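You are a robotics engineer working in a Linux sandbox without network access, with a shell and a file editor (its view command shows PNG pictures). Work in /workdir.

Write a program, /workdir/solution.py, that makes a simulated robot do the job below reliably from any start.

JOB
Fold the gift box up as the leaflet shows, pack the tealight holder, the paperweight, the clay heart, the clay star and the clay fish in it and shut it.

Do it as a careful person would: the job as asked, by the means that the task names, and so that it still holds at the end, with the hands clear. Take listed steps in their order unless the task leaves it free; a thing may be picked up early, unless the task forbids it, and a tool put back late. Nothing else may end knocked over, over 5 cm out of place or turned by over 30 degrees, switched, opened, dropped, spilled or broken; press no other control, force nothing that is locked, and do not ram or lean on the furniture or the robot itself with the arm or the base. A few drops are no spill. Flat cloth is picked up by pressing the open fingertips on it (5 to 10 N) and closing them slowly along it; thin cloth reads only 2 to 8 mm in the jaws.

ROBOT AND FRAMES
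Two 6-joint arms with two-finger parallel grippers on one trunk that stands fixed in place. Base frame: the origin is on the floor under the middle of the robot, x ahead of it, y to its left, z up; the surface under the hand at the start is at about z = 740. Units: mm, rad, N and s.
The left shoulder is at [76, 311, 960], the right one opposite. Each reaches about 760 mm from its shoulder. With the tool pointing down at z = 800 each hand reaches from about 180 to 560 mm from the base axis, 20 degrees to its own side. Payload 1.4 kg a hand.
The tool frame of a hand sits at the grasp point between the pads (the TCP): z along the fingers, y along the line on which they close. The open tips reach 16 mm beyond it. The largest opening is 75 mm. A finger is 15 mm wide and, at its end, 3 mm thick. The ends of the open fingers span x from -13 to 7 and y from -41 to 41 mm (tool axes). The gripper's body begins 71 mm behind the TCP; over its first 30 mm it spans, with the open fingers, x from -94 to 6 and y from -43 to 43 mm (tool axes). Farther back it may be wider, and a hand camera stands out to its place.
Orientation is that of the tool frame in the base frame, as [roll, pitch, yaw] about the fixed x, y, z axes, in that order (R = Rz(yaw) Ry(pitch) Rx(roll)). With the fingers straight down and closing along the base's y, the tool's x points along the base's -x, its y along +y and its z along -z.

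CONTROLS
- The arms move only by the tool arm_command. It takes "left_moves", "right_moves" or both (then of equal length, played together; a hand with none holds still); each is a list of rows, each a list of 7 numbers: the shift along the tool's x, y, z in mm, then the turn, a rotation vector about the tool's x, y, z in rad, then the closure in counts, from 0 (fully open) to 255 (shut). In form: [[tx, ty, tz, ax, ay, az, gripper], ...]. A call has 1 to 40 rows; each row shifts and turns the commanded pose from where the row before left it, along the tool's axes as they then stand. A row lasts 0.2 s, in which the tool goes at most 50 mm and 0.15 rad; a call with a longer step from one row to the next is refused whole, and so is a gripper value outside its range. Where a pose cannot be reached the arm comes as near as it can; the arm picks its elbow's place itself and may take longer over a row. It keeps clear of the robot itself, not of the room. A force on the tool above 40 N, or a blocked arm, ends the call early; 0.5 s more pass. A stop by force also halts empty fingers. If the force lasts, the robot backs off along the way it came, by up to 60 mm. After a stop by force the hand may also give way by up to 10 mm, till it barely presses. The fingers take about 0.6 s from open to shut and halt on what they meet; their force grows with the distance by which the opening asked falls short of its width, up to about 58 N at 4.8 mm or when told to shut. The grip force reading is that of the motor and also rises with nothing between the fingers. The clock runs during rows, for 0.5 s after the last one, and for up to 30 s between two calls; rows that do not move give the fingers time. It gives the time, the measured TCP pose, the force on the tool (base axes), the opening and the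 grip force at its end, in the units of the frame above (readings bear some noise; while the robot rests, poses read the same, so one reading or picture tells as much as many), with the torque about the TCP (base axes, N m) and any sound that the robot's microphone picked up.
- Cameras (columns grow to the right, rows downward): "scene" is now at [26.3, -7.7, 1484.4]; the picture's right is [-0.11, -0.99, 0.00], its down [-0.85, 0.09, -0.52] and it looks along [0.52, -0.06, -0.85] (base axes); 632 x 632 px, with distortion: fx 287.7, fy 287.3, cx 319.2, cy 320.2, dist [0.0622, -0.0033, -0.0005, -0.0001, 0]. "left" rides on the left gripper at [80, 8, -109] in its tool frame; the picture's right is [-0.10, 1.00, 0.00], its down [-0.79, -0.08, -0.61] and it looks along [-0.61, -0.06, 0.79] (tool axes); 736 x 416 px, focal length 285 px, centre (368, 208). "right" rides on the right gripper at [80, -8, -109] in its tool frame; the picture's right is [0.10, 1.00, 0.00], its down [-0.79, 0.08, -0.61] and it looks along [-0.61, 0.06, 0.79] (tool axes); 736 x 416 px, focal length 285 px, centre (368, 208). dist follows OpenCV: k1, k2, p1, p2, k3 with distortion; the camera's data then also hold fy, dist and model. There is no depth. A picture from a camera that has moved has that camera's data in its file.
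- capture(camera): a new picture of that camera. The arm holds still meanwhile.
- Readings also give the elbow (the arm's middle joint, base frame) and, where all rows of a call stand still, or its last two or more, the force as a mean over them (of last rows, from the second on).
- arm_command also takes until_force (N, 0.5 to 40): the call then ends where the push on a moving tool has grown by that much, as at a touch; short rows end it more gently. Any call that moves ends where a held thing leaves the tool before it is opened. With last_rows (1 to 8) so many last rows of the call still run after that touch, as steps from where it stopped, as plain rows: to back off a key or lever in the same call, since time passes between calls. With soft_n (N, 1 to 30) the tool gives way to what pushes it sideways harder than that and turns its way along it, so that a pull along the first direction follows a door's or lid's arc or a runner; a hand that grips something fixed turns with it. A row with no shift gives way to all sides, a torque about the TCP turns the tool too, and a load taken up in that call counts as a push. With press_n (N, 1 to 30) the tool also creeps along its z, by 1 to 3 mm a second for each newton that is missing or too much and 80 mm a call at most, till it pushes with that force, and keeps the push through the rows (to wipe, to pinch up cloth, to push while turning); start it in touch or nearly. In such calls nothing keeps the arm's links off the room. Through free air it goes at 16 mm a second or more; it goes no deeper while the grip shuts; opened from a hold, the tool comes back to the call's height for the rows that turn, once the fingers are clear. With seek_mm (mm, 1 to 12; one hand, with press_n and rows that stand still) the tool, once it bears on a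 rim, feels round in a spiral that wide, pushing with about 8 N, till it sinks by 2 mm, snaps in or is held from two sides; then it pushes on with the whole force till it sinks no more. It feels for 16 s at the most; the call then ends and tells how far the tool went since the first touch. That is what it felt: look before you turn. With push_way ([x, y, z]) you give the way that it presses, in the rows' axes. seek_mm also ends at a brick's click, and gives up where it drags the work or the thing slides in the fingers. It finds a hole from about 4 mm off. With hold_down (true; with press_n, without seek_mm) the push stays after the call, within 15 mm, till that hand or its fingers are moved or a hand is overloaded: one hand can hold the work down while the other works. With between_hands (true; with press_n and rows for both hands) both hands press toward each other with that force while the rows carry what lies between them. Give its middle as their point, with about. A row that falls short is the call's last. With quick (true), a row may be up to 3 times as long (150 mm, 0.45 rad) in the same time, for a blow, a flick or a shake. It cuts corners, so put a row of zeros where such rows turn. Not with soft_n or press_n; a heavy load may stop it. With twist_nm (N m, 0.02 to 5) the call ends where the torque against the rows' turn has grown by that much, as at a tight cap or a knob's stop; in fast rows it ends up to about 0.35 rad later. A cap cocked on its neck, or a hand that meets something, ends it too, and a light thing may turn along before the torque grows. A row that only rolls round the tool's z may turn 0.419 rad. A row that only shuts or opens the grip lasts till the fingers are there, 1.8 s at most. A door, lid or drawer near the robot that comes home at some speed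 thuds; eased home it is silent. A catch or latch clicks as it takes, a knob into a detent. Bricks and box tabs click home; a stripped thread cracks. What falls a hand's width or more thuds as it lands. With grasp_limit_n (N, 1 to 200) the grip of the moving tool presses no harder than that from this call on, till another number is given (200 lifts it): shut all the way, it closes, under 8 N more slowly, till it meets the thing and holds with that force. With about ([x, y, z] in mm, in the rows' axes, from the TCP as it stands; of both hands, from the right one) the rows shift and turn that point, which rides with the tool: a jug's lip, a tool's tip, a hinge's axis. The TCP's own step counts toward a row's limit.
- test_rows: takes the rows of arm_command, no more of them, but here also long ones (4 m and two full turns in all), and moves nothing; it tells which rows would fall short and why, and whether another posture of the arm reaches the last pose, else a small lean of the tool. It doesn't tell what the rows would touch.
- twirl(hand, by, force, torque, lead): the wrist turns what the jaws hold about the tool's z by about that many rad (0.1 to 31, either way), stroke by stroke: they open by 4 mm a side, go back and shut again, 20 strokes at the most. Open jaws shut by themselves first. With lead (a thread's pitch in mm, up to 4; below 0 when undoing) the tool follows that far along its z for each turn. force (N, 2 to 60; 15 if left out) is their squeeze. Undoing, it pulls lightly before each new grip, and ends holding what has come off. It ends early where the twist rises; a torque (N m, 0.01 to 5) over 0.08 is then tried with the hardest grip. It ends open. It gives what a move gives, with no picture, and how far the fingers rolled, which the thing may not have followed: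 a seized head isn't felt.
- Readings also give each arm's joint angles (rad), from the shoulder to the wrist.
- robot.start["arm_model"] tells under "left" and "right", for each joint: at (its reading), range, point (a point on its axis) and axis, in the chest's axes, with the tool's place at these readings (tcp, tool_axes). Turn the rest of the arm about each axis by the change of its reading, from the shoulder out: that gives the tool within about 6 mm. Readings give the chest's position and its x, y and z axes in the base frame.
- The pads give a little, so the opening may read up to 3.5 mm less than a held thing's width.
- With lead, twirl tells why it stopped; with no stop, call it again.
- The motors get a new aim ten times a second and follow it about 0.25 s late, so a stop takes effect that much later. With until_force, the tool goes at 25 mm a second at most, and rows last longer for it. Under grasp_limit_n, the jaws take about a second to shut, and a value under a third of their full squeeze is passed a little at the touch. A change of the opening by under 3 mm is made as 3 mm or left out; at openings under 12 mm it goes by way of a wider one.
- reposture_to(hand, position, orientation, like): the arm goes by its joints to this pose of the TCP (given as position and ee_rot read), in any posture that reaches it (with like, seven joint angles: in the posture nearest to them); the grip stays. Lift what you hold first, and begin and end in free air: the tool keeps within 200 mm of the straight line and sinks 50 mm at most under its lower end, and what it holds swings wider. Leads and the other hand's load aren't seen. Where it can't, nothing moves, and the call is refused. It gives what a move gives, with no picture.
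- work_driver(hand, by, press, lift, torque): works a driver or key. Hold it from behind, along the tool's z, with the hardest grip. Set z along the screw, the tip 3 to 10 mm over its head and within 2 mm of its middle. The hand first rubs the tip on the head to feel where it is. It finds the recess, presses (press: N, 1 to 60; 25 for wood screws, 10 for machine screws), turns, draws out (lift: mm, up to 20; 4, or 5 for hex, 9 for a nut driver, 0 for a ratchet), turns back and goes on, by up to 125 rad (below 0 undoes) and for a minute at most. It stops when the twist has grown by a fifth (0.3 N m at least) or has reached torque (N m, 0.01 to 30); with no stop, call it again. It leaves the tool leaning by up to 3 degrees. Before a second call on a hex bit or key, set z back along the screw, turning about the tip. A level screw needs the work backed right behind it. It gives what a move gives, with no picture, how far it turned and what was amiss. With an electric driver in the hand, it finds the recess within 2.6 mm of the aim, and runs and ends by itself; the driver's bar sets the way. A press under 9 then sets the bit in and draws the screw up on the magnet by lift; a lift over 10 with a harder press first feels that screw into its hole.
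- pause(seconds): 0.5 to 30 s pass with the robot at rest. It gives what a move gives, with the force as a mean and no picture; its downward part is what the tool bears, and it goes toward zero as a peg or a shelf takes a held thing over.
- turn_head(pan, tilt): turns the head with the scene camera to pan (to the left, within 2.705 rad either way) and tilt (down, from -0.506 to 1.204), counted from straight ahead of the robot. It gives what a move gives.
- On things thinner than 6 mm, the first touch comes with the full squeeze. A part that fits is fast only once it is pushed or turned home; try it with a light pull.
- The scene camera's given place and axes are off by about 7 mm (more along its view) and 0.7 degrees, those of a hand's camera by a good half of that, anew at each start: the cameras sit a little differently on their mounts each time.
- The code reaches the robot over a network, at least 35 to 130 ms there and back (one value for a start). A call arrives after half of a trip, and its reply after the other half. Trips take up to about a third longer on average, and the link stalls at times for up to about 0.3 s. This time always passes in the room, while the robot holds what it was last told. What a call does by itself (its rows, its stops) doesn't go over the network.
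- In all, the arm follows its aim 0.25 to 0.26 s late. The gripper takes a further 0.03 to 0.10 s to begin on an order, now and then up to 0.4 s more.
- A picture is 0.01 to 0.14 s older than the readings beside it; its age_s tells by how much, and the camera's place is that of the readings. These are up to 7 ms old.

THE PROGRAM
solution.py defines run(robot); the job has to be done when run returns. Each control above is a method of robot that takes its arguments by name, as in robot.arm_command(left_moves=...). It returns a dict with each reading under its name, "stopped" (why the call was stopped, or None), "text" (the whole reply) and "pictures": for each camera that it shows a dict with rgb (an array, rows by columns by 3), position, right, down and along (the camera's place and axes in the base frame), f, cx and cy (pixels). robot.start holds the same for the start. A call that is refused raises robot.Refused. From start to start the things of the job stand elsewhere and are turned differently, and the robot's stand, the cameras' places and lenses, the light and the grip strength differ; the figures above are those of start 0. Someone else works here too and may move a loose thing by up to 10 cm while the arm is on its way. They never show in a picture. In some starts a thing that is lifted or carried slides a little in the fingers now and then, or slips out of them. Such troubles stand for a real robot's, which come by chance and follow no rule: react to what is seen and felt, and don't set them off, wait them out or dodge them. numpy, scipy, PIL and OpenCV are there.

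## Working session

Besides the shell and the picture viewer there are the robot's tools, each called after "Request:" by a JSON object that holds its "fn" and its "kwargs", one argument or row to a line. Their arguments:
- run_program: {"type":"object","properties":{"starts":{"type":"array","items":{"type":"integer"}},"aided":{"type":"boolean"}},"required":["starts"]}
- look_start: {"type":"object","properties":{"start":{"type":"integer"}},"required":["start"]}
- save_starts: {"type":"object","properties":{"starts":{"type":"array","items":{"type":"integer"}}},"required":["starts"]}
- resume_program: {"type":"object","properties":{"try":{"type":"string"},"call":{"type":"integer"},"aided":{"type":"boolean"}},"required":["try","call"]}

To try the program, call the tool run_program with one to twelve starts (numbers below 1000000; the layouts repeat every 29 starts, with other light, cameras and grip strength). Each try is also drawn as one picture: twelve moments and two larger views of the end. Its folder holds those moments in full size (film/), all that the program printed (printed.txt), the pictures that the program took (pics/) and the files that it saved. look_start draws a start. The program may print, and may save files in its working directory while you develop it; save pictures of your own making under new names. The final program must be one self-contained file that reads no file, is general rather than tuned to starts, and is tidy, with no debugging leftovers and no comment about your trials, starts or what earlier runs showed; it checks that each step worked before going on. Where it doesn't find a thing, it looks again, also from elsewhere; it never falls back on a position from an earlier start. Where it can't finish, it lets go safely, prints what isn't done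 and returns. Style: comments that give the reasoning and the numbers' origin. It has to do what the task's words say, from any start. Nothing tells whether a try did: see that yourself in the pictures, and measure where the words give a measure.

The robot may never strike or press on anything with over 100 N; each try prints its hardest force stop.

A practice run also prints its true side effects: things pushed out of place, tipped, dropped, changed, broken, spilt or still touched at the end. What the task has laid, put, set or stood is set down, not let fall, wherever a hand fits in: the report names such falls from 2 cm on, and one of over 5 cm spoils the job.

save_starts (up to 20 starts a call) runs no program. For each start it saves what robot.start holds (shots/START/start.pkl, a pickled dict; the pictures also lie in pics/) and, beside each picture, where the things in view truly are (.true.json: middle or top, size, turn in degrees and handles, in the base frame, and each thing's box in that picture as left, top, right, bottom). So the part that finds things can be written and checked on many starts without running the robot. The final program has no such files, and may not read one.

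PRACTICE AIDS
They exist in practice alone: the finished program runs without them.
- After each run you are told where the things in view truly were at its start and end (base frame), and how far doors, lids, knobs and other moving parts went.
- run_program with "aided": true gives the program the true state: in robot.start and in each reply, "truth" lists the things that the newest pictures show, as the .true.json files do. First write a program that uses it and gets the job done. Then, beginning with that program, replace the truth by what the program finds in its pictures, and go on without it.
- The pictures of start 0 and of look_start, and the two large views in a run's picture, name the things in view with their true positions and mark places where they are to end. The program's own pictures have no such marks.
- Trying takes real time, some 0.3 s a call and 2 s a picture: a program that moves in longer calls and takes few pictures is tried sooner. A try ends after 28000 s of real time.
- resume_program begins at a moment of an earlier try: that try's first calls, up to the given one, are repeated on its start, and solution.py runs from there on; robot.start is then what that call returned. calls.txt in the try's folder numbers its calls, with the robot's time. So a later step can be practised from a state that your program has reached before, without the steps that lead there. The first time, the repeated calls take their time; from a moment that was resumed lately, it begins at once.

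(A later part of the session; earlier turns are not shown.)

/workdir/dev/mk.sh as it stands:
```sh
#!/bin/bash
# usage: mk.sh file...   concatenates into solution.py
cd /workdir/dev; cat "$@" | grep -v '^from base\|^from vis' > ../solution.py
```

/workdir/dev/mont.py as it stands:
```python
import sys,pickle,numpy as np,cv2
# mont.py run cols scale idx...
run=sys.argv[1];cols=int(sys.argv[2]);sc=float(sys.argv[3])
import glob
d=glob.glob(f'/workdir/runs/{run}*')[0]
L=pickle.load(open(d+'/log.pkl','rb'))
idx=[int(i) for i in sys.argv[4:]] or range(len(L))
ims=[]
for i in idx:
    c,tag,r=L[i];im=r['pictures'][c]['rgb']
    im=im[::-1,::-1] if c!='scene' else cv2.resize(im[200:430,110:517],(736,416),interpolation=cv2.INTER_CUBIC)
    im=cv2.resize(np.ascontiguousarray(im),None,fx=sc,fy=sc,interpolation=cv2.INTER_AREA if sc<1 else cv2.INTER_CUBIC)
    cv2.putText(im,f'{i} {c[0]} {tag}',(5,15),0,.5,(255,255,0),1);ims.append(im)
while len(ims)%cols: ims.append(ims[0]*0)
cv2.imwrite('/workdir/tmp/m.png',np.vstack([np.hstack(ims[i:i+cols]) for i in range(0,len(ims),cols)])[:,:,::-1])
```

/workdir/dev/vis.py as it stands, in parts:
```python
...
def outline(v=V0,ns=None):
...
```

```bash
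cd /workdir
cat > dev/core.py <<'E'
import cv2
import numpy as np
from scipy.optimize import least_squares
from scipy.spatial.transform import Rotation

TABLE = 740.0
HANDS = ("left", "right")
inv = np.linalg.inv


class Trouble(Exception):
    """A step did not work, and trying again did not help."""


# ---------------------------------------------------------------- geometry

def turn(vector):
    return Rotation.from_rotvec(np.asarray(vector, float)).as_matrix()


def turn_of(matrix):
    return Rotation.from_matrix(matrix[:3, :3]).as_rotvec()


def about(axis, degrees):
    return turn(np.radians(degrees) * np.eye(3)["xyz".index(axis)])


def frame(axes=np.eye(3), origin=(0, 0, 0)):
    pose = np.eye(4)
    pose[:3, :3] = axes
    pose[:3, 3] = origin
    return pose


def small(x):
    return frame(turn(x[3:6]), x[:3])


def carry(pose, points):
    return np.asarray(points, float) @ pose[:3, :3].T + pose[:3, 3]


def unit(vector):
    vector = np.asarray(vector, float)
    return vector / np.linalg.norm(vector, axis=-1, keepdims=True)


def on_table(x, y, yaw):
    return frame(turn([0, 0, yaw]), [x, y, TABLE])


def yaw_of(pose):
    return np.arctan2(pose[1, 0], pose[0, 0])


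def between(a, b, share):
    return frame(a[:3, :3] @ turn(share * turn_of(a[:3, :3].T @ b[:3, :3])),
                 a[:3, 3] + share * (b[:3, 3] - a[:3, 3]))


def stance(facing, lean_x=0.0, lean_y=0.0):
    """Tool axes with the fingers down and the tool's x toward the azimuth `facing`;
    the wrist then leans toward +x and +y by the given degrees."""
    return about("y", lean_x) @ about("x", -lean_y) @ about("z", facing) @ np.diag([1.0, -1.0, -1.0])


# -------------------------------------------------------------------- arms

# The fingertip as the hand cameras show it (tool axes): 11 mm wide, 2.7 mm thick.
TIP_FRONT, TIP_BACK, TIP_Z, TIP_THICK = 6.5, -4.8, 14.8, 2.7
OPEN = 75.0


class Arm:
    """One arm: the maker's kinematics, and corrections fitted to the hand camera's pictures."""

    JOINTS = [0, 1, 3, 4, 5, 6]      # the third reading belongs to no joint
    # Expected size of each correction: joint zeros, base shift and turn, camera
    # shift and turn, sag per N m of gravity, and play.
    SPREAD = np.r_[.02, .015, .015, .06, .04, .05, [12] * 3, [.012] * 3, [3] * 3, [.005] * 3,
                   .0001, .0006, .0006, .0015, .0015, .0001, [.001] * 6]
    USUAL = np.r_[[0] * 18, 0, .0004, .0004, .0036, .0022, 0, 0, 0, 0, .002, .002, 0]

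    def __init__(self, start, name):
        self.name = name
        self.side = 1 if name == "left" else -1
        model = start["arm_model"][name]
        chest = frame(np.array(start["chest axes"]).T, start["chest position"])
        self.at, self.limits, points, axes = (np.array(model[key], float)[self.JOINTS]
                                              for key in ("at", "range", "point", "axis"))
        self.points, self.axes = carry(chest, points), unit(axes) @ chest[:3, :3].T
        self.tool = chest @ frame(turn(turn_of(np.array(model["tool_axes"]).T)), model["tcp"])
        s = self.side
        self.given_mount = frame(turn(turn_of(np.array([[-.0975 * s, -.787, -.6092],
                                                        [.9952, -.0771 * s, -.0596 * s],
                                                        [0, -.6121, .7907]]))), [80.15, 7.8 * s, -109.3])
        self.fix = self.USUAL.copy()
        self.read(start)
        self.command = self.reading
        self.aim = self.pose
        self.aim_joints = self.joints
        self.opening = self.gap

    def read(self, reply):
        self.joints = np.array(reply[self.name + "_joint angles"], float)[self.JOINTS]
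        self.reading = frame(Rotation.from_euler("xyz", reply[self.name + "_ee_rot"]).as_matrix(),
                             reply[self.name + "_position"])
        self.gap = reply[self.name + "_finger_gap"]
        self.force = np.array(reply[self.name + "_ft_force"], float)

    def chain(self, joints):
        """The tool's pose by the maker's model, with each joint's place and axis."""
        pose, points, axes = np.eye(4), [], []
        for point, axis, r in zip(self.points, self.axes, turn(self.axes * (joints - self.at)[:, None])):
            points.append(pose[:3, :3] @ point + pose[:3, 3])
            axes.append(pose[:3, :3] @ axis)
            pose = pose @ frame(r, point - r @ point)
        return pose @ self.tool, np.array(points), np.array(axes)

    def gravity(self, joints):
        """Gravity's torque on each joint (N m), from rough link masses."""
        tool, p, axes = self.chain(joints)
        centres = np.array([p[0], (p[1] + p[2]) / 2, (p[2] + p[3]) / 2, p[4], p[5], (p[5] + tool[:3, 3]) / 2])
        weights = np.triu(np.tile(9.81e-3 * np.array([0, 1.4, 1.0, .45, .4, .7]), (6, 1)))
        levers = weights @ centres - weights.sum(1)[:, None] * p
        return levers[:, 0] * axes[:, 1] - levers[:, 1] * axes[:, 0]

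    def bend(self, joints, fix, torque=None):
        torque = self.gravity(joints) if torque is None else torque
        return fix[:6] + fix[18:24] * torque + fix[24:30] * np.tanh(torque / .1)

    def seat(self, fix):
        return frame(origin=self.points[0]) @ small(fix[6:12]) @ frame(origin=-self.points[0])

    def true_pose(self, joints, fix=None, torque=None):
        fix = self.fix if fix is None else fix
        return self.seat(fix) @ self.chain(joints + self.bend(joints, fix, torque))[0]

    @property
    def pose(self):
        """Where the tool truly is. The pose reading is finer than the joint readings."""
        return self.true_pose(self.joints) @ inv(self.chain(self.joints)[0]) @ self.reading

    @property
    def mount(self):
        return self.given_mount @ small(self.fix[12:18])

    def solve(self, goal, seed=None):
        """Joint readings at which the tool truly is at goal, and by how many mm they miss it."""
        joints = np.array([0, .8, 1.3, .8, 1.57, 0]) if seed is None else seed.copy()
        goal = inv(self.seat(self.fix)) @ goal
        for step in range(50):
            if step < 3 or step % 4 == 0:
                bend = self.bend(joints, self.fix)
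            tool, points, axes = self.chain(joints + bend)
            miss = np.r_[goal[:3, 3] - tool[:3, 3], 200 * turn_of(goal[:3, :3] @ tool[:3, :3].T)]
            if np.linalg.norm(miss) < .03:
                break
            slope = np.vstack([np.cross(axes, tool[:3, 3] - points).T, 200 * axes.T])
            change = np.linalg.solve(slope.T @ slope + 10 * np.eye(6), slope.T @ miss)
            joints = np.clip(joints + change * min(1, .4 / np.abs(change).max()), *self.limits.T)
        return joints, np.linalg.norm(miss)

    def room(self, goal, seed=None):
        """How many rad the joints keep from their limits and from a stretched elbow at goal."""
        joints, miss = self.solve(goal, seed)
        if miss > .5:
            return -miss / 200
        return min((joints - self.limits[:, 0]).min(), (self.limits[:, 1] - joints).min(), joints[2] - .3)


def closure(opening):
    return float(np.clip(255 * (1 - opening / OPEN), 0, 255))


class Rig:
    """Moves the hands through true poses and keeps the readings."""

    def __init__(self, robot):
        self.robot = robot
        self.arms = {name: Arm(robot.start, name) for name in HANDS}
        self.left, self.right = self.arms["left"], self.arms["right"]
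        self.reply = robot.start
        self.log = []  # DEV

    def take(self, reply):
        self.reply = reply
        for arm in self.arms.values():
            arm.read(reply)
        odd = [l for l in reply["text"].split("\n") if not l.startswith(("time", "left_", "right_", "chest", "head", "left joints", "right joints"))]  # DEV
        if odd or reply["stopped"]: print("  !!", reply["time"], reply["stopped"], odd)  # DEV

    def play(self, tracks, **options):
        """Runs lists of (true pose, opening), one list an arm and one entry a row."""
        length = max(len(track) for track in tracks.values())
        for first in range(0, length, 40):
            moves = {}
            for arm, track in tracks.items():
                rows = moves[arm.name + "_moves"] = []
                for index in range(first, min(first + 40, length)):
                    arm.aim, arm.opening = track[min(index, len(track) - 1)]
                    arm.aim_joints, miss = arm.solve(arm.aim, arm.aim_joints)
                    if miss > 1: print("  !! miss", arm.name, round(miss, 1), arm.aim_joints.round(2))  # DEV
                    command = arm.chain(arm.aim_joints)[0]
                    step = inv(arm.command) @ command
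                    shift, spin = step[:3, 3], turn_of(step)
                    share = min(1, 49 / (np.linalg.norm(shift) + 1e-9), .148 / (np.linalg.norm(spin) + 1e-9))
                    row = share * np.r_[shift, spin]
                    rows.append([*map(float, row), closure(arm.opening)])
                    arm.command = arm.command @ small(row)
            self.take(self.robot.arm_command(**moves, **options))
            text = self.reply["text"]
            if self.reply["stopped"] or "out of reach" in text or "press_n" in options:
                # The robot's own aim has left ours; it goes on from about where the hand is.
                for arm in tracks:
                    arm.command, arm.aim, arm.aim_joints = arm.reading, arm.pose, arm.joints
                return False
        return True

    @staticmethod
    def track(arm, goals, step=25.0, opening=None):
        """Rows of at most `step` mm from the arm's aim through goals (poses, or pose and opening)."""
        rows, pose, gap = [], arm.aim, arm.opening
        for goal in goals if isinstance(goals, list) else [goals]:
            goal, goal_gap = goal if isinstance(goal, tuple) else (goal, gap if opening is None else opening)
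            way = inv(pose) @ goal
            count = int(np.ceil(max(.5, np.linalg.norm(way[:3, 3]) / step,
                                    np.linalg.norm(turn_of(way)) / min(.13, step / 100))))
            rows += [(between(pose, goal, i / count), goal_gap) for i in range(1, count + 1)]
            pose, gap = goal, goal_gap
        return rows

    def move(self, arm, goals, step=25.0, opening=None, **options):
        return self.play({arm: self.track(arm, goals, step, opening)}, **options)

    def grip(self, arm, opening, **options):
        return self.play({arm: [(arm.aim, opening)]}, **options)

    def swing(self, arm, goal, floor):
        """Rows to goal by way of the joints, which never meet a limit so; the tool stays above floor."""
        first, last = arm.aim_joints, arm.solve(goal)[0]
        count = int(np.abs(last - first).max() / .12) + 1
        poses = [arm.true_pose(first + (last - first) * i / count) for i in range(1, count)]
        for pose in poses:
            pose[2, 3] = max(pose[2, 3], floor)
        return poses + [goal]

    def picture(self, camera, tag=""):
        reply = self.robot.capture(camera=camera)
        self.log.append((camera, tag, dict(reply, state={a.name: (a.joints, a.reading, a.gap, a.pose) for a in self.arms.values()})))  # DEV
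        return reply["pictures"][camera]
E
cat > dev/see.py <<'E'


# ------------------------------------------------------------------ the box

# Box frame: origin under the middle of the floor, y toward the double front wall,
# x toward the far side. All sizes are measured on the flat blank.
CARD = 2.7
SIDE_X, SIDE_EDGE, EAR_Y, EAR_END = 96.5, 147.6, 83.3, 142.5
WALL_Y, TOP_Y, INNER_Y, INNER_EDGE = 86.7, 137.7, 144.5, 192.8
LID_END, FLAP_EDGE, WING_X, WING_EDGE = -300.8, -344.2, 92.3, 135.1

HALF_OUTLINE = [
    [(0, INNER_EDGE), (38, INNER_EDGE)], [(40, 195.8), (69, 195.8)], [(71, INNER_EDGE), (91, INNER_EDGE), (93.8, 145)],
    [(99, EAR_END), (135.6, EAR_END), (145.7, 122.4), (145.7, 84)], [(SIDE_EDGE, 83), (SIDE_EDGE, -83)],
    [(145.7, -84), (145.7, -122.4), (135.6, -EAR_END), (104, -EAR_END)],
    [(109.9, -152), (124, -170), (WING_EDGE, -191.6), (WING_EDGE, -278), (92.7, -294.9)],
    [(87.3, -302), (75.7, FLAP_EDGE), (0, FLAP_EDGE)], [(36, 77.1), (73, 77.1), (73, 81.5), (36, 81.5), (36, 77.1)]]


def blank_outline():
    """Points every 4 mm along the flat blank's outline and slots, with their outward normals."""
    points, normals = [], []
    for line in HALF_OUTLINE:
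        for a, b in zip(np.array(line[:-1], float), np.array(line[1:], float)):
            length = np.linalg.norm(b - a)
            along, count = (b - a) / length, int((length - 3) // 4)
            for i in range(count):
                x, y = a + along * (2 + (i + .5) / count * (length - 4))
                points += [(x, y, CARD), (-x, y, CARD)]
                normals += [(-along[1], along[0], 0), (along[1], along[0], 0)]
    return np.array(points), np.array(normals)


OUTLINE, OUTWARD = blank_outline()


# ----------------------------------------------------------------- pictures

class View:
    """A picture, its lens, and the pose of its camera (columns: right, down, along)."""

    def __init__(self, picture, camera=None):
        self.picture = picture
        axes = np.column_stack([picture[key] for key in ("right", "down", "along")])
        self.camera = frame(turn(turn_of(axes)), picture["position"]) if camera is None else camera
        self.rgb = cv2.GaussianBlur(picture["rgb"].astype(np.float32), (0, 0), .7)
        red, blue = self.rgb[..., 0], self.rgb[..., 2]
        # Brown card is warm and the blue table cold, whatever the light.
        self.warmth = (red - blue) / (red + blue + 60)
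        self.brown = red - .6 * blue

    def pixels(self, points, camera=None):
        camera, lens = self.camera if camera is None else camera, self.picture
        d = (points - camera[:3, 3]) @ camera[:3, :3]
        depth = np.maximum(d[..., 2], 1)
        x, y = d[..., 0] / depth, d[..., 1] / depth
        if "dist" in lens:
            k1, k2, p1, p2, k3 = lens["dist"]
            r = np.minimum(x * x + y * y, 4)
            grow = 1 + r * (k1 + r * (k2 + r * k3))
            x, y = (x * grow + 2 * p1 * x * y + p2 * (r + 2 * x * x),
                    y * grow + 2 * p2 * x * y + p1 * (r + 2 * y * y))
        return np.stack([lens["f"] * x + lens["cx"], lens.get("fy", lens["f"]) * y + lens["cy"]], -1) - .5

    def normals(self, points, along, outward, camera=None):
        """Pixels of edge points and the edges' outward normals in the picture."""
        at = self.pixels(points, camera)
        tangent = self.pixels(points + along, camera) - at
        normal = unit(np.c_[tangent[:, 1], -tangent[:, 0]] + 1e-9)
        return at, normal * np.where(np.sum(normal * (self.pixels(points + outward, camera) - at), 1) < 0, -1, 1)[:, None]


def sample(image, pixels):
    """The image at these pixels (rows by columns by 2); NaN outside it."""
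    pixels = np.clip(pixels, -9, 9999).astype(np.float32)
    return cv2.remap(image, pixels[..., 0], pixels[..., 1], cv2.INTER_LINEAR, borderValue=(np.nan,) * 3)


def peak(values, index):
    """The fraction of a step by which each row's true peak lies beside index."""
    rows = np.arange(len(index))
    a, b, c = values[rows, index - 1], values[rows, index], values[rows, index + 1]
    return np.clip(.5 * (a - c) / np.minimum(a - 2 * b + c, -1e-6), -1, 1)


def outline_edges(view, camera, reach):
    """Where card meets table within reach (pixels) of the outline, for a camera pose in the box frame."""
    at, normal = view.normals(OUTLINE, np.cross([0, 0, 1], OUTWARD), OUTWARD, camera)
    steps = np.arange(-reach - 3, reach + 3.1, .5)
    line = at[:, None] + normal[:, None] * steps[:, None]
    warmth, brown = sample(view.warmth, line), sample(view.brown, line)
    inside, outside = warmth[:, :-12], np.minimum(warmth[:, 12:], warmth[:, 9:-3])
    slope, steps = np.nan_to_num(brown[:, 4:-8] - brown[:, 8:-4]), steps[6:-6]
    score = slope * (inside > .03) * (outside < 0) * (inside - outside > .13) * (1 - .3 * np.abs(steps) / reach)
    best = np.clip(score.argmax(1), 1, len(steps) - 2)
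    return at + normal * (steps[best] + .5 * peak(slope, best))[:, None], normal, score.max(1) > 6


def fit_outline(view, camera, reaches):
    """The camera's pose in the box frame from the flat blank's outline.
    Returns it with its 6 x 6 weight, the number of edge points that agree and their scatter."""
    scale = np.array([30, 30, 30, .1, .1, .1])
    for reach in reaches:
        edges, normal, found = outline_edges(view, camera, reach)
        if found.sum() < 30:
            return camera, None, 0, 9.0
        fit = least_squares(lambda x: np.r_[np.sum((view.pixels(OUTLINE[found], camera @ small(x)) - edges[found])
                                                   * normal[found], 1), x / scale],
                            np.zeros(6), loss="cauchy", f_scale=max(.5, reach / 6), x_scale=scale, max_nfev=15)
        camera = camera @ small(fit.x)
    good = fit.fun[:-6][np.abs(fit.fun[:-6]) < 1.2]
    return camera, fit.jac.T @ fit.jac, len(good), float(np.sqrt(np.mean(good ** 2))) if len(good) else 9.0


def search_outline(view, camera, degrees):
    """The camera's pose in the box frame when it may be turned by that many degrees from the one given."""
    inside, outside = (np.nan_to_num(cv2.GaussianBlur(m.astype(np.float32), (0, 0), 3))
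                       for m in (view.warmth > .06, view.warmth < -.06))
    grid = np.radians(np.arange(-degrees, degrees + .1, 1.5))
    tries = [camera @ frame(turn([a, b, c])) for a in grid for b in grid for c in grid[::2]]
    a, b = (np.array([view.pixels(OUTLINE[::3] + d * OUTWARD[::3], c) for c in tries]) for d in (-7, 7))
    score = np.nan_to_num(sample(inside, a) * sample(outside, b)).sum(1)
    fits = [fit_outline(view, tries[i], (20, 12, 6, 3, 3)) for i in np.argsort(-score)[:12:3]]
    return max(fits, key=lambda fit: fit[2] / (fit[3] + .15))


def table_map(view, image, xs, ys, z=TABLE):
    """The image laid onto the level z: rows along xs, columns along ys."""
    x, y = np.meshgrid(xs, ys, indexing="ij")
    return sample(image, view.pixels(np.stack([x, y, np.full_like(x, z)], -1)))


def find_blank(view):
    """The flat blank's pose by the scene camera's given pose, and that camera's true pose beside it."""
    cell = 4.0
    xs, ys = np.arange(-200, 1200, cell), np.arange(-800, 900, cell)
    warmth = np.nan_to_num(table_map(view, view.warmth, xs, ys))
    level = np.clip(warmth / .08, -1, 1).astype(np.float32)
    best, half = (-np.inf,), 100
    for yaw in np.radians(np.arange(-180, 180, 3)):
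        pattern = np.zeros((2 * half + 1,) * 2, np.float32)
        for offset, value in ((-20, 1), (-7, 1), (7, -1), (20, -1)):
            cells = np.round((OUTLINE + offset * OUTWARD) @ turn([0, 0, yaw]).T / cell).astype(int) + half
            np.add.at(pattern, (cells[:, 0], cells[:, 1]), value)
        _, score, _, (column, row) = cv2.minMaxLoc(cv2.matchTemplate(level, pattern, cv2.TM_CCORR))
        best = max(best, (score, xs[row + half], ys[column + half], yaw))
    camera, _, count, scatter = fit_outline(view, inv(on_table(*best[1:])) @ view.camera, (8, 5, 3, 3))
    if count < 200 or scatter > .5:
        return None
    seen = view.camera @ inv(camera)
    box = on_table(seen[0, 3], seen[1, 3], yaw_of(seen))
    return box, box @ camera


def finger_outline(gap):
    """Points and directions along both fingertips' outlines, as a hand camera sees them."""
    corners = np.array([(TIP_FRONT, 6.0, -3.5), (TIP_FRONT, TIP_THICK, TIP_Z), (TIP_FRONT, 0, TIP_Z),
                        (TIP_BACK, 0, TIP_Z + .2), (-27.7, 0, -13.4)]) + [0, gap / 2, 0]
    shares = (np.linspace(.05, .9, 14), np.linspace(.3, .7, 5), np.linspace(.2, .8, 6), np.linspace(.1, .8, 12))
    points = np.vstack([a + np.outer(s, b - a) for a, b, s in zip(corners, corners[1:], shares)])
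    along = np.vstack([np.tile(unit(b - a), (len(s), 1)) for a, b, s in zip(corners, corners[1:], shares)])
    return np.vstack([points, points * [1, -1, 1]]), np.vstack([along, along * [-1, 1, -1]])


def finger_edges(views, mount, gap):
    """The fingertips' outlines. They stand still in a hand's pictures, so the median shows them best."""
    grey = np.log(np.median([view.picture["rgb"].mean(2) for view in views], 0) + 10).astype(np.float32)
    points, along = finger_outline(gap)
    at = views[0].pixels(points, mount)
    tangent = views[0].pixels(points + along, mount) - at
    normal = unit(np.c_[-tangent[:, 1], tangent[:, 0]])
    shifts = np.stack(np.meshgrid(*[np.arange(-24, 25.)] * 2), -1).reshape(-1, 1, 2)
    steps = np.arange(-3.5, 3.6, .25)
    for finger in np.split(np.arange(len(points)), 2):
        here, out = at[finger], 1.5 * normal[finger]
        contrast = np.minimum(sample(grey, here + shifts + out) - sample(grey, here + shifts - out), .7)
        here = here + shifts[np.nan_to_num(contrast).sum(1).argmax()]
        light = np.exp(sample(grey, here[:, None] + normal[finger][:, None] * steps[:, None]))
        rise = light[:, 4:] - light[:, :-4]
        weight = np.maximum(rise - .5 * rise.max(1, keepdims=True), 0) + 1e-9
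        at[finger] = here + normal[finger] * (weight @ steps[2:-2] / weight.sum(1))[:, None]
    return points, at, normal


class Sighting:
    """One true pose of a hand camera, with the readings at that moment."""

    def __init__(self, arm, camera, weight):
        self.joints, self.torque = arm.joints, arm.gravity(arm.joints)
        self.rounding = inv(arm.chain(arm.joints)[0]) @ arm.reading
        self.camera = camera
        # Edge points err by 0.5 px as they share their errors; the joints' play adds 0.4 mm and 0.1 degrees.
        spread = inv(weight) * .5 ** 2 + np.diag(np.square([.4] * 3 + [.0018] * 3))
        self.whiten = inv(np.linalg.cholesky(spread))

    def miss(self, arm, fix):
        way = inv(self.camera) @ arm.true_pose(self.joints, fix, self.torque) @ self.rounding \
            @ arm.given_mount @ small(fix[12:18])
        return self.whiten @ np.r_[way[:3, 3], turn_of(way)]


def fit_arm(arm, sightings, view=None, fingers=None):
    """Fits the arm's corrections; returns each sighting's miss in standard deviations."""
    def misses(x):
        fix = arm.USUAL + x * arm.SPREAD
        parts = [s.miss(arm, fix) for s in sightings]
        if fingers is not None:
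            points, edges, normal = fingers
            parts.append(np.sum((view.pixels(points, arm.given_mount @ small(fix[12:18])) - edges) * normal, 1) / .8)
        # Soft bounds keep one bad picture from spoiling the fit.
        r = np.concatenate(parts)
        return np.r_[r / (1 + (r / 4) ** 2) ** .25, x]

    fit = least_squares(misses, (arm.fix - arm.USUAL) / arm.SPREAD, max_nfev=20, ftol=1e-4)
    arm.fix = arm.USUAL + fit.x * arm.SPREAD
    arm.aim = arm.true_pose(arm.aim_joints)
    return np.array([np.sqrt(np.mean(s.miss(arm, arm.fix) ** 2)) for s in sightings])
E
cat > dev/job0.py <<'E'


class Job(Rig):
    def park(self, *arms):
        """Takes hands up and out to the sides, clear of the box and of the scene camera's view."""
        tracks = {}
        for arm in arms:
            above = arm.aim.copy()
            above[2, 3] = max(above[2, 3], TABLE + 130)
            goal = frame(stance(180 + 30 * arm.side), [290, 500 * arm.side, TABLE + 200])
            tracks[arm] = self.track(arm, [above] + self.swing(arm, goal, above[2, 3])[1:] + [goal], 40)
        self.play(tracks)

    def survey(self):
        self.park(self.left, self.right)
        for pan, tilt in ((0, 1.0), (0, .85), (.25, 1.0), (-.25, 1.0)):
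            self.take(self.robot.turn_head(pan=pan, tilt=tilt))
            found = find_blank(View(self.picture("scene")))
            if found:
                self.box, self.scene_camera = found
                return
        raise Trouble("the flat blank is not in sight")

    def viewpoints(self, arm):
        """Poses over the blank that differ as much as they can in the joints, in the order of a short tour."""
        s, poses, joints = arm.side, [], []
        for facing in np.arange(180 - 120, 180 + 121, 30):
            for lean_x, lean_y in ((0, 0), (-25, 0), (0, 30 * s), (-20, 25 * s), (10, 15 * s), (-10, -15 * s)):
                for target, height in (((-30, 60 * s - 40), 110), ((30, 130 * s - 70), 90), ((20, -30), 140)):
                    axes = self.box[:3, :3] @ stance(facing, lean_x, lean_y)
                    # The target lies a little beyond the fingertips in the picture.
                    sight, camera = axes @ [-.42, 0, .91], axes @ arm.given_mount[:3, 3]
                    spot = carry(self.box, [*target, 0])
                    pose = frame(axes, spot + sight * (height + camera[2]) / sight[2] - camera)
                    if sight[2] < -.6 and pose[0, 3] > 250 and carry(pose, [-94, 0, -70])[0] < self.box[0, 3] + 150 \
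                            and arm.room(pose) > .2:
                        poses.append(pose)
                        joints.append(arm.solve(pose)[0])
        joints = np.array(joints) * [2, 2, 1.5, 1.5, 2, .8]
        chosen = [int(np.linalg.norm(joints - joints.mean(0), axis=1).argmin())]
        while len(chosen) < 10:
            chosen.append(int(np.linalg.norm(joints[:, None] - joints[chosen], axis=2).min(1).argmax()))
        tour = [chosen.pop(0)]
        while chosen:
            tour.append(chosen.pop(int(np.linalg.norm(joints[chosen] - joints[tour[-1]], axis=1).argmin())))
        return [poses[i] for i in tour]

    def calibrate(self, arm):
        """The readings are off by degrees, but the blank's outline tells the hand camera's true pose."""
        sightings, views = [], []
        self.grip(arm, OPEN)
        for pose in self.viewpoints(arm):
            self.move(arm, self.swing(arm, pose, TABLE + 90), 45)
            view = View(self.picture(arm.name))
            guess = inv(self.box) @ arm.pose @ arm.mount
            camera, weight, count, scatter = search_outline(view, guess, 9 if len(sightings) < 1 else 4.5)
            print(arm.name, count, round(scatter, 2), (camera[:3, 3] - guess[:3, 3]).round(1))  # DEV
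            views.append(view)
            if count >= 70 and scatter < .35:
                sightings.append(Sighting(arm, self.box @ camera, weight))
                fit_arm(arm, sightings)
        misses = fit_arm(arm, sightings, views[0], finger_edges(views, arm.given_mount, OPEN))
        print(misses.round(1), np.degrees(arm.fix[:6]).round(1), arm.fix[6:9].round(1), arm.fix[12:15].round(1))  # DEV
        self.park(arm)
E
cat > dev/util.py <<'E'


import pickle, glob, os
np.set_printoptions(precision=1, suppress=True, linewidth=170)
def save(j):
    pickle.dump(j.log, open('log.pkl', 'wb'))
def mark(j, name):
    d = {k: v for k, v in j.__dict__.items() if k not in ('robot', 'log', 'reply')}
    d['arms'] = {n: a.__dict__ for n, a in j.arms.items()}; d.pop('left'); d.pop('right')
    pickle.dump((j.reply['time'], d), open(f'state_{name}.pkl', 'wb')); print('MARK', name, j.reply['time'], 'call', j.robot.n)
def load(j, run, name, cal_only=False):
    t, d = pickle.load(open(glob.glob(f'/workdir/runs/{run}*/state_{name}.pkl')[0], 'rb'))
    for n, a in d.pop('arms').items():
        if cal_only:
            A = j.arms[n]; q = A.solve(A.aim)[0]
            for k in ('at', 'points', 'axes', 'tool', 'fix'): setattr(A, k, a[k])
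            A.aim = A.pose
        else: j.arms[n].__dict__.update(a)
    j.__dict__.update(d)
class Counting:
    def __init__(s, robot): s.r = robot; s.n = 0; s.start = robot.start; s.Refused = robot.Refused
    def __getattr__(s, k):
        f = getattr(s.r, k)
        def g(*a, **kw):
            s.n += 1; return f(*a, **kw)
        return g
SHORT = {'right side': 'ns', 'left side': 'fs', 'right front ear': 'nfe', 'left front ear': 'ffe', 'right back ear': 'nbe', 'left back ear': 'fbe', 'front wall': 'fw', 'wall top': 'top', 'inner wall': 'iw', 'back wall': 'bw', 'lid': 'lid', 'lid flap': 'flap', 'right lid wing': 'nw', 'left lid wing': 'fwg'}
def truth(j, tag='', cams=('scene',)):
    th = {}
    for c in cams:
        j.picture(c, tag)
        for t in j.log[-1][2].get('truth', []): th[t['name']] = t
    b = th.get('gift box')
    print(' T', tag, b and (b['centre'], b['yaw'], b['tilt']), {SHORT[k[9:]]: t['now'] for k, t in th.items() if 'now' in t and abs(t['now']) > .5})
    return th
def show(j, arm, tag='', pt=(0, 0, TIP_Z)):
    B = inv(j.box); pt = np.array(pt, float)
    print('  ', tag, arm.name[0], 'aim', carry(B @ arm.aim, pt), 'is', carry(B @ arm.pose, pt), 'rot', np.degrees(turn_of(B @ arm.pose @ inv(B @ arm.aim))), 'F', B[:3, :3] @ arm.force, 'gap', arm.gap)
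def at(j, axes, where, pt=(0, 0, TIP_Z)):
    return j.box @ frame(axes, np.array(where, float) - axes @ np.array(pt, float))
E
cat > dev/e4.py <<'E'
def run(robot):
    j=Job(Counting(robot))
    j.survey();print(j.box[:3,3],np.degrees(yaw_of(j.box)))
    j.calibrate(j.left);j.calibrate(j.right)
    mark(j,'cal');save(j)
E
dev/mk.sh core.py see.py job0.py util.py e4.py
cat > tmp/t1.py <<'E'
import time
exec(open('/workdir/solution.py').read())
class R:
    start=pickle.load(open('/workdir/shots/18/start.pkl','rb'))
j=Job(R);L=pickle.load(open('/workdir/runs/006_start18/log.pkl','rb'))
t=time.time();j.box,c=find_blank(View(L[0][2]['pictures']['scene']));print(j.box,time.time()-t)
for a in (j.left,j.right):
    for p in j.viewpoints(a): print(p[:3,3],np.degrees(a.solve(p)[0]))
    print(time.time()-t)
v=View(L[1][2]['pictures']['left']);print(search_outline(v,inv(j.box)@v.camera,9)[2:],time.time()-t)
E
python3 tmp/t1.py
```

```text
[[  1.   -0.    0.  409.3]
 [  0.    1.    0.  103.5]
 [  0.    0.    1.  740. ]
 [  0.    0.    0.    1. ]] 0.3401203155517578
[356.5 125.9 850. ] [30.2 30.5 95.5 53.6 90.   1.7]
[415.5  70.  880. ] [ 45.1  42.4  73.8  67.8 107.6 -71.3]
[468.4 158.2 880. ] [ 18.   40.8  70.3  72.7  72.4 -99.8]
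[351.3 217.2 850. ] [  5.9  15.3 118.5  41.4  60.1 -51.5]
[347.9 212.7 850. ] [  14.4   -7.6  149.4   11.8   71.2 -104.2]
[318.1 149.1 850. ] [ 46.2   6.1 134.2  21.7 108.4 -45.1]
[348.6  29.  880. ] [ 44.6  13.4 115.   33.1 107.8 103.3]
[371.9   2.6 880. ] [ 44.8  44.8  63.6  75.5 107.6  78.3]
[444.5 199.8 830. ] [ -3.2  36.4 102.4  41.7  59.8  88.1]
[346.3 149.3 850. ] [  9.9   3.5 146.3   5.3  69.2 101.5]
0.755255937576294
[385.8 -28.9 880. ] [29.6 32.1 89.1 43.1 63.7  1.7]
[ 446.  -118.9  830. ] [ 19.6  55.8  58.2  70.5  72.5 -11.4]
[ 463.  -138.4  830. ] [  20.7   44.    76.5   63.5   72.4 -100.1]
[ 397.5 -103.8  850. ] [ 24.7  20.2 112.3  34.2  62.5 -93.7]
[355.9 -88.8 850. ] [ 38.4   5.7 137.1   6.1  81.3 -85.3]
[379.8  35.1 880. ] [ 58.4  36.4  85.1  43.5 110.9 -65.8]
[293.5   8.2 850. ] [ 56.6  22.9 107.   34.6 110.4  52.3]
[336.3 -25.5 850. ] [ 33.7  13.1 132.4   4.1  78.7  90.6]
[ 468.7 -106.4  830. ] [ 14.   49.   73.4  63.9  73.  102.8]
[340.6  54.  850. ] [ 52.5  52.6  56.6  76.2 107.2  83.1]
1.311227798461914
(286, 0.1433979088210873) 1.4322588443756104
```

```bash
cd /workdir; cat > dev/e4.py <<'E'
def run(robot):
    j=Job(Counting(robot));L,R=j.left,j.right
    j.survey();print(j.box[:3,3],np.degrees(yaw_of(j.box)))
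    j.calibrate(j.left);j.calibrate(j.right)
    mark(j,'cal')
    H=stance(200,-5,-25);hp=(TIP_FRONT,0,TIP_Z)
    j.move(R,j.swing(R,at(j,H,(0,-65,60),hp),800),40,opening=0)
    for z in (12,6,3,0,-3,-6,-10,-15,-20):
        j.move(R,at(j,H,(0,-65,z),hp),10);show(j,R,'hold',hp)
    # near side: tool x = +Y, tool y = +X, so the finger at tool -y is the outer one
    A=stance(90,-12,15);p=(TIP_FRONT,-37.5,TIP_Z)
    j.move(L,j.swing(L,at(j,A,(-155,60,50),p),800),40)
    for x,z in ((-155,10),(-155,4),(-155,1),(-155,-2),(-155,-4),(-151,-3),(-147,-3),(-143,-3),(-139,-2),(-139,1),(-139,4),(-138,8),(-136,14),(-130,22)):
        j.move(L,at(j,A,(x,60,z),p),10);show(j,L,'',p)
        if x>-148: truth(j,f'{x},{z}',('left',))
    truth(j)
    save(j)
E
dev/mk.sh core.py see.py job0.py util.py e4.py
```

```text
(no output)
```

Request:
{"fn": "run_program", "kwargs": {
  "starts": [18],
  "aided": true
}}

```text
start 18: the program ran to its end; ended at 127 s after 81 calls; force stops 0; side effects: gift is still touched; picture: runs/007_start18/film.png
truly, at the start (base frame, mm): gift box middle [412.0, 99.0, 741.0], turned -178.0 degrees; tealight holder middle [312.0, -414.0, 749.0], turned 127.0 degrees; gift box inside top [412.0, 97.0, 743.0], turned -178.0 degrees; paperweight middle [535.0, -299.0, 749.0], turned -63.0 degrees; clay heart middle [388.0, 496.0, 748.0], turned 177.0 degrees; clay star middle [292.0, 346.0, 748.0], turned -171.0 degrees; clay fish middle [554.0, 331.0, 748.0], turned 111.0 degrees; gift box right lid wing middle [307.0, -127.0, 741.0], turned to 0.0 degrees (shut 90.0, open 0.0); gift box right back ear middle [294.0, -17.0, 741.0], turned to 0.0 degrees (shut 90.0, open 0.0); gift box lid middle [419.0, -121.0, 741.0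], turned to 0.0 degrees (shut 90.0, open 0.0); gift box back wall middle [416.0, -14.0, 741.0], turned to -0.0 degrees (shut 90.0, open 0.0); gift box lid flap middle [422.0, -223.0, 741.0], turned to 0.0 degrees (shut 90.0, open 0.0); gift box right side middle [290.0, 95.0, 741.0], turned to 0.0 degrees (shut 90.0, open 0.0); gift box left lid wing middle [531.0, -120.0, 741.0], turned to 0.0 degrees (shut 90.0, open 0.0); gift box left back ear middle [538.0, -9.0, 741.0], turned to 0.0 degrees (shut 90.0, open 0.0); gift box left side middle [534.0, 102.0, 741.0], turned to 0.0 degrees (shut 90.0, open 0.0)
truly, at the end (base frame, mm): gift box middle [414.0, 101.0, 741.0], turned -178.0 degrees; tealight holder middle [312.0, -414.0, 749.0], turned 127.0 degrees; gift box inside top [414.0, 100.0, 743.0], turned -178.0 degrees; clay heart middle [388.0, 496.0, 748.0], turned 177.0 degrees; clay star middle [292.0, 346.0, 748.0], turned -171.0 degrees; clay fish middle [554.0, 331.0, 748.0], turned 111.0 degrees; gift box back wall middle [417.0, -11.0, 741.0], turned to 0.0 degrees (shut 90.0, open 0.0); gift box right side middle [291.0, 98.0, 742.0], turned to 0.0 degrees (shut 90.0, open 0.0); gift box right front ear middle [288.0, 210.0, 742.0], turned to -0.0 degrees (shut 90.0, open 0.0); gift box front wall middle [410.0, 213.0, 742.0], turned to 0.0 degrees (shut 90.0, open 0.0); gift box left back ear middle [539.0, -7.0, 741.0], turned to 0.0 degrees (shut 90.0, open 0.0); gift box right back ear middle [295.0, -14.0, 742.0], turned to 0.0 degrees (shut 90.0, open 0.0); gift box left side middle [536.0, 105.0, 741.0], turned to 0.0 degrees (shut 90.0, open 0.0); gift box wall top middle [409.0, 242.0, 742.0], turned to -0.0 degrees (shut 90.0, open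 0.0); gift box lid middle [420.0, -118.0, 742.0], turned to -0.0 degrees (shut 90.0, open 0.0); gift box inner wall middle [409.0, 271.0, 742.0], turned to -0.0 degrees (shut 90.0, open 0.0)
truly, parts that move: gift box right lid wing turns from 90 (shut) to 0 (open) degrees: 0 at the start, 0 to 0 on the way, 0 at the end; gift box right back ear turns from 90 (shut) to 0 (open) degrees: 0 at the start, 0 to 0 on the way, 0 at the end; gift box lid turns from 90 (shut) to 0 (open) degrees: 0 at the start, 0 to 0 on the way, -0 at the end; gift box back wall turns from 90 (shut) to 0 (open) degrees: -0 at the start, -0 to -0 on the way, 0 at the end; gift box lid flap turns from 90 (shut) to 0 (open) degrees: 0 at the start, 0 to 0 on the way, 0 at the end; gift box right side turns from 90 (shut) to 0 (open) degrees: 0 at the start, 0 to 0 on the way, 0 at the end; gift box left lid wing turns from 90 (shut) to 0 (open) degrees: 0 at the start, 0 to 0 on the way, 0 at the end; gift box left back ear turns from 90 (shut) to 0 (open) degrees: 0 at the start, 0 to 0 on the way, 0 at the end
gap 0.0
   hold r aim [ -0. -65.   0.] is [  1.1 -63.3   4. ] rot [ 0.3 -0.  -0.2] F [-3.3 -2.3  3.1] gap 0.0
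   hold r aim [ -0. -65.  -3.] is [  0.3 -63.    3.4] rot [ 0.3 -0.  -0.1] F [-1.8 -2.1  4.8] gap 0.0
   hold r aim [ -0. -65.  -6.] is [  0.7 -63.2   3.3] rot [ 0.3 -0.  -0.2] F [-2.1 -1.8  3.7] gap 0.0
   hold r aim [ -0. -65. -10.] is [  1.  -63.1   3.1] rot [ 0.5  0.  -0.1] F [-1.7 -2.1  5.1] gap 0.0
   hold r aim [ -0. -65. -15.] is [  0.4 -62.    2.6] rot [ 0.8  0.3 -0.1] F [-1.7 -2.7  7.5] gap 0.0
   hold r aim [ -0. -65. -20.] is [  0.8 -61.5   2.3] rot [ 1.3  0.6 -0.1] F [-4.1 -4.2  8.5] gap 0.0
    l aim [-155.   60.   10.] is [-153.5   61.    11.9] rot [-0.3 -0.2  0.2] F [0.  0.2 2.6] gap 75.0
    l aim [-155.   60.    4.] is [-154.9   60.8    5.5] rot [-0.2 -0.1 -0. ] F [1.1 0.8 2.8] gap 75.0
    l aim [-155.   60.    1.] is [-154.2   60.4    2. ] rot [-0.2 -0.1 -0. ] F [-0.4  1.6  3.2] gap 75.0
    l aim [-155.   60.   -2.] is [-153.9   60.     0.6] rot [-0.2 -0.1 -0. ] F [-0.9  1.2  5.6] gap 74.8
    l aim [-155.   60.   -4.] is [-154.    60.1    0.2] rot [-0.2 -0.1 -0. ] F [-1.8  3.5  8.5] gap 74.8
    l aim [-151.   60.   -3.] is [-153.1   60.9    0.6] rot [ 0.1  0.4 -0. ] F [-1.7  0.8  2.5] gap 75.0
    l aim [-147.   60.   -3.] is [-152.4   61.7    0.2] rot [0.1 1.  0.2] F [-4.5  0.3  5.2] gap 75.0
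 T -147,-3 ([413.0, 101.0, 741.0], -178.0, 0) {}
    l aim [-143.   60.   -3.] is [-152.2   62.     0. ] rot [0.  1.9 0.2] F [-4.8  0.3  9. ] gap 75.0
 T -143,-3 ([413.0, 101.0, 741.0], -178.0, 0) {}
    l aim [-139.   60.   -2.] is [-152.    62.6    0.1] rot [0.2 2.8 0.2] F [-4.8  1.5  7.7] gap 75.0
 T -139,-2 ([413.0, 101.0, 741.0], -178.0, 0) {}
    l aim [-139.   60.    1.] is [-151.8   62.3    0.6] rot [0.1 2.8 0.2] F [-2.2 -0.2  2.6] gap 75.0
 T -139,1 ([413.0, 101.0, 741.0], -178.0, 0) {}
    l aim [-139.   60.    4.] is [-146.3   61.4    1.8] rot [0.2 1.7 0.3] F [-0.9 -2.  -0.5] gap 75.0
 T -139,4 ([413.0, 101.0, 741.0], -178.0, 0) {}
    l aim [-138.   60.    8.] is [-142.    60.7    6.4] rot [-0.2  1.   0.1] F [-0.3 -0.5 -1.5] gap 75.0
 T -138,8 ([414.0, 101.0, 741.0], -178.0, 0) {}
    l aim [-136.   60.   14.] is [-137.6   60.1   12.4] rot [-0.3  0.5 -0.1] F [ 1.3 -0.4 -2.8] gap 75.0
 T -136,14 ([414.0, 101.0, 741.0], -178.0, 0) {}
    l aim [-130.   60.   22.] is [-131.7   60.5   20.2] rot [-0.1  0.6  0.1] F [-2.2  0.4 -0.9] gap 75.0
 T -130,22 ([414.0, 101.0, 741.0], -178.0, 0) {}
 T  ([414.0, 101.0, 741.0], -178.0, 0) {}
```

```bash
cd /workdir; cat $(ls -d runs/* | tail -1)/printed.txt
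```

```text
[410.7 105.  740. ] 1.5949469217061094
left 259 0.13 [10.7  8.  11. ]
left 179 0.11 [-0.9 -0.9 -0.3]
left 254 0.12 [ 1.  -1.  -1.1]
left 248 0.19 [ 1.1 -1.  -2. ]
left 245 0.17 [-1.1  0.3 -0.7]
left 149 0.18 [0.  0.  0.5]
left 190 0.11 [-2.6  1.2 -1. ]
left 179 0.14 [-1.2  0.  -0.3]
left 139 0.19 [-0.5  0.3 -0.8]
left 122 0.2 [ 0.3  1.3 -0.5]
[0.9 0.8 1.  1.7 0.5 0.6 0.7 0.7 0.5 1. ] [0.1 0.1 0.  5.2 1.1 2.1] [21.5  4.4 -6.2] [ 2.7  2.1 -2.3]
right 181 0.12 [9.5 7.9 3.6]
right 231 0.16 [-7.2  5.4 -0.8]
right 151 0.13 [-2.4 -2.8 -1.1]
right 108 0.13 [ 1.3  0.7 -0.5]
right 122 0.17 [-0.1 -0.4 -0.2]
right 99 0.19 [ 1.1 -0.4 -0.5]
right 225 0.16 [ 1.  -1.   0.3]
right 199 0.11 [ 0.4 -1.3  0.6]
right 143 0.11 [ 0.9 -0.3 -0.1]
right 242 0.14 [ 0.1 -0.5 -0.6]
[0.7 1.4 1.  0.4 0.6 0.7 1.4 1.1 0.5 0.8] [ 0.1  0.   0.4  2.5  1.6 -0.3] [10.8 10.3 -2.9] [-1.9  4.9  4.7]
MARK cal 95.2 call 47
   hold r aim [ -0. -65.  12.] is [  1.9 -63.2  14.5] rot [ 0.3 -0.  -0.3] F [-0.6 -0.2 -0.2] gap 0.0
   hold r aim [ -0. -65.   6.] is [  1.6 -64.1   8.6] rot [ 0.2  0.1 -0.3] F [ 0.6 -0.1  1.1] gap 0.0
   hold r aim [ -0. -65.   3.] is [  0.9 -63.7   4.7] rot [ 0.2  0.1 -0.2] F [-4.5 -2.8  2.1] gap 0.0
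   hold r aim [ -0. -65.   0.] is [  1.1 -63.3   4. ] rot [ 0.3 -0.  -0.2] F [-3.3 -2.3  3.1] gap 0.0
   hold r aim [ -0. -65.  -3.] is [  0.3 -63.    3.4] rot [ 0.3 -0.  -0.1] F [-1.8 -2.1  4.8] gap 0.0
   hold r aim [ -0. -65.  -6.] is [  0.7 -63.2   3.3] rot [ 0.3 -0.  -0.2] F [-2.1 -1.8  3.7] gap 0.0
   hold r aim [ -0. -65. -10.] is [  1.  -63.1   3.1] rot [ 0.5  0.  -0.1] F [-1.7 -2.1  5.1] gap 0.0
   hold r aim [ -0. -65. -15.] is [  0.4 -62.    2.6] rot [ 0.8  0.3 -0.1] F [-1.7 -2.7  7.5] gap 0.0
   hold r aim [ -0. -65. -20.] is [  0.8 -61.5   2.3] rot [ 1.3  0.6 -0.1] F [-4.1 -4.2  8.5] gap 0.0
    l aim [-155.   60.   10.] is [-153.5   61.    11.9] rot [-0.3 -0.2  0.2] F [0.  0.2 2.6] gap 75.0
    l aim [-155.   60.    4.] is [-154.9   60.8    5.5] rot [-0.2 -0.1 -0. ] F [1.1 0.8 2.8] gap 75.0
    l aim [-155.   60.    1.] is [-154.2   60.4    2. ] rot [-0.2 -0.1 -0. ] F [-0.4  1.6  3.2] gap 75.0
    l aim [-155.   60.   -2.] is [-153.9   60.     0.6] rot [-0.2 -0.1 -0. ] F [-0.9  1.2  5.6] gap 74.8
    l aim [-155.   60.   -4.] is [-154.    60.1    0.2] rot [-0.2 -0.1 -0. ] F [-1.8  3.5  8.5] gap 74.8
    l aim [-151.   60.   -3.] is [-153.1   60.9    0.6] rot [ 0.1  0.4 -0. ] F [-1.7  0.8  2.5] gap 75.0
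    l aim [-147.   60.   -3.] is [-152.4   61.7    0.2] rot [0.1 1.  0.2] F [-4.5  0.3  5.2] gap 75.0
 T -147,-3 ([413.0, 101.0, 741.0], -178.0, 0) {}
    l aim [-143.   60.   -3.] is [-152.2   62.     0. ] rot [0.  1.9 0.2] F [-4.8  0.3  9. ] gap 75.0
 T -143,-3 ([413.0, 101.0, 741.0], -178.0, 0) {}
    l aim [-139.   60.   -2.] is [-152.    62.6    0.1] rot [0.2 2.8 0.2] F [-4.8  1.5  7.7] gap 75.0
 T -139,-2 ([413.0, 101.0, 741.0], -178.0, 0) {}
    l aim [-139.   60.    1.] is [-151.8   62.3    0.6] rot [0.1 2.8 0.2] F [-2.2 -0.2  2.6] gap 75.0
 T -139,1 ([413.0, 101.0, 741.0], -178.0, 0) {}
    l aim [-139.   60.    4.] is [-146.3   61.4    1.8] rot [0.2 1.7 0.3] F [-0.9 -2.  -0.5] gap 75.0
 T -139,4 ([413.0, 101.0, 741.0], -178.0, 0) {}
    l aim [-138.   60.    8.] is [-142.    60.7    6.4] rot [-0.2  1.   0.1] F [-0.3 -0.5 -1.5] gap 75.0
 T -138,8 ([414.0, 101.0, 741.0], -178.0, 0) {}
    l aim [-136.   60.   14.] is [-137.6   60.1   12.4] rot [-0.3  0.5 -0.1] F [ 1.3 -0.4 -2.8] gap 75.0
 T -136,14 ([414.0, 101.0, 741.0], -178.0, 0) {}
    l aim [-130.   60.   22.] is [-131.7   60.5   20.2] rot [-0.1  0.6  0.1] F [-2.2  0.4 -0.9] gap 75.0
 T -130,22 ([414.0, 101.0, 741.0], -178.0, 0) {}
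 T  ([414.0, 101.0, 741.0], -178.0, 0) {}
```

```bash
cd /workdir; python3 - <<'E'
import pickle,numpy as np,cv2
L=pickle.load(open('runs/007_start18/log.pkl','rb'))
ims=[L[i][2]['pictures']['left']['rgb'][::-1,::-1][190:310,390:530] for i in (-9,-7,-5,-4)]
a=np.hstack([cv2.resize(i,None,fx=2.5,fy=2.5,interpolation=cv2.INTER_CUBIC) for i in ims])
b=np.hstack([L[-5][2]['pictures']['left']['rgb'][::-1,::-1][:,:700],cv2.resize(L[-1][2]['pictures']['scene']['rgb'][180:388,130:480],None,fx=2,fy=2)])
cv2.imwrite('tmp/m.png',np.vstack([a,b])[:,:,::-1])
E
```

```text
(no output)
```

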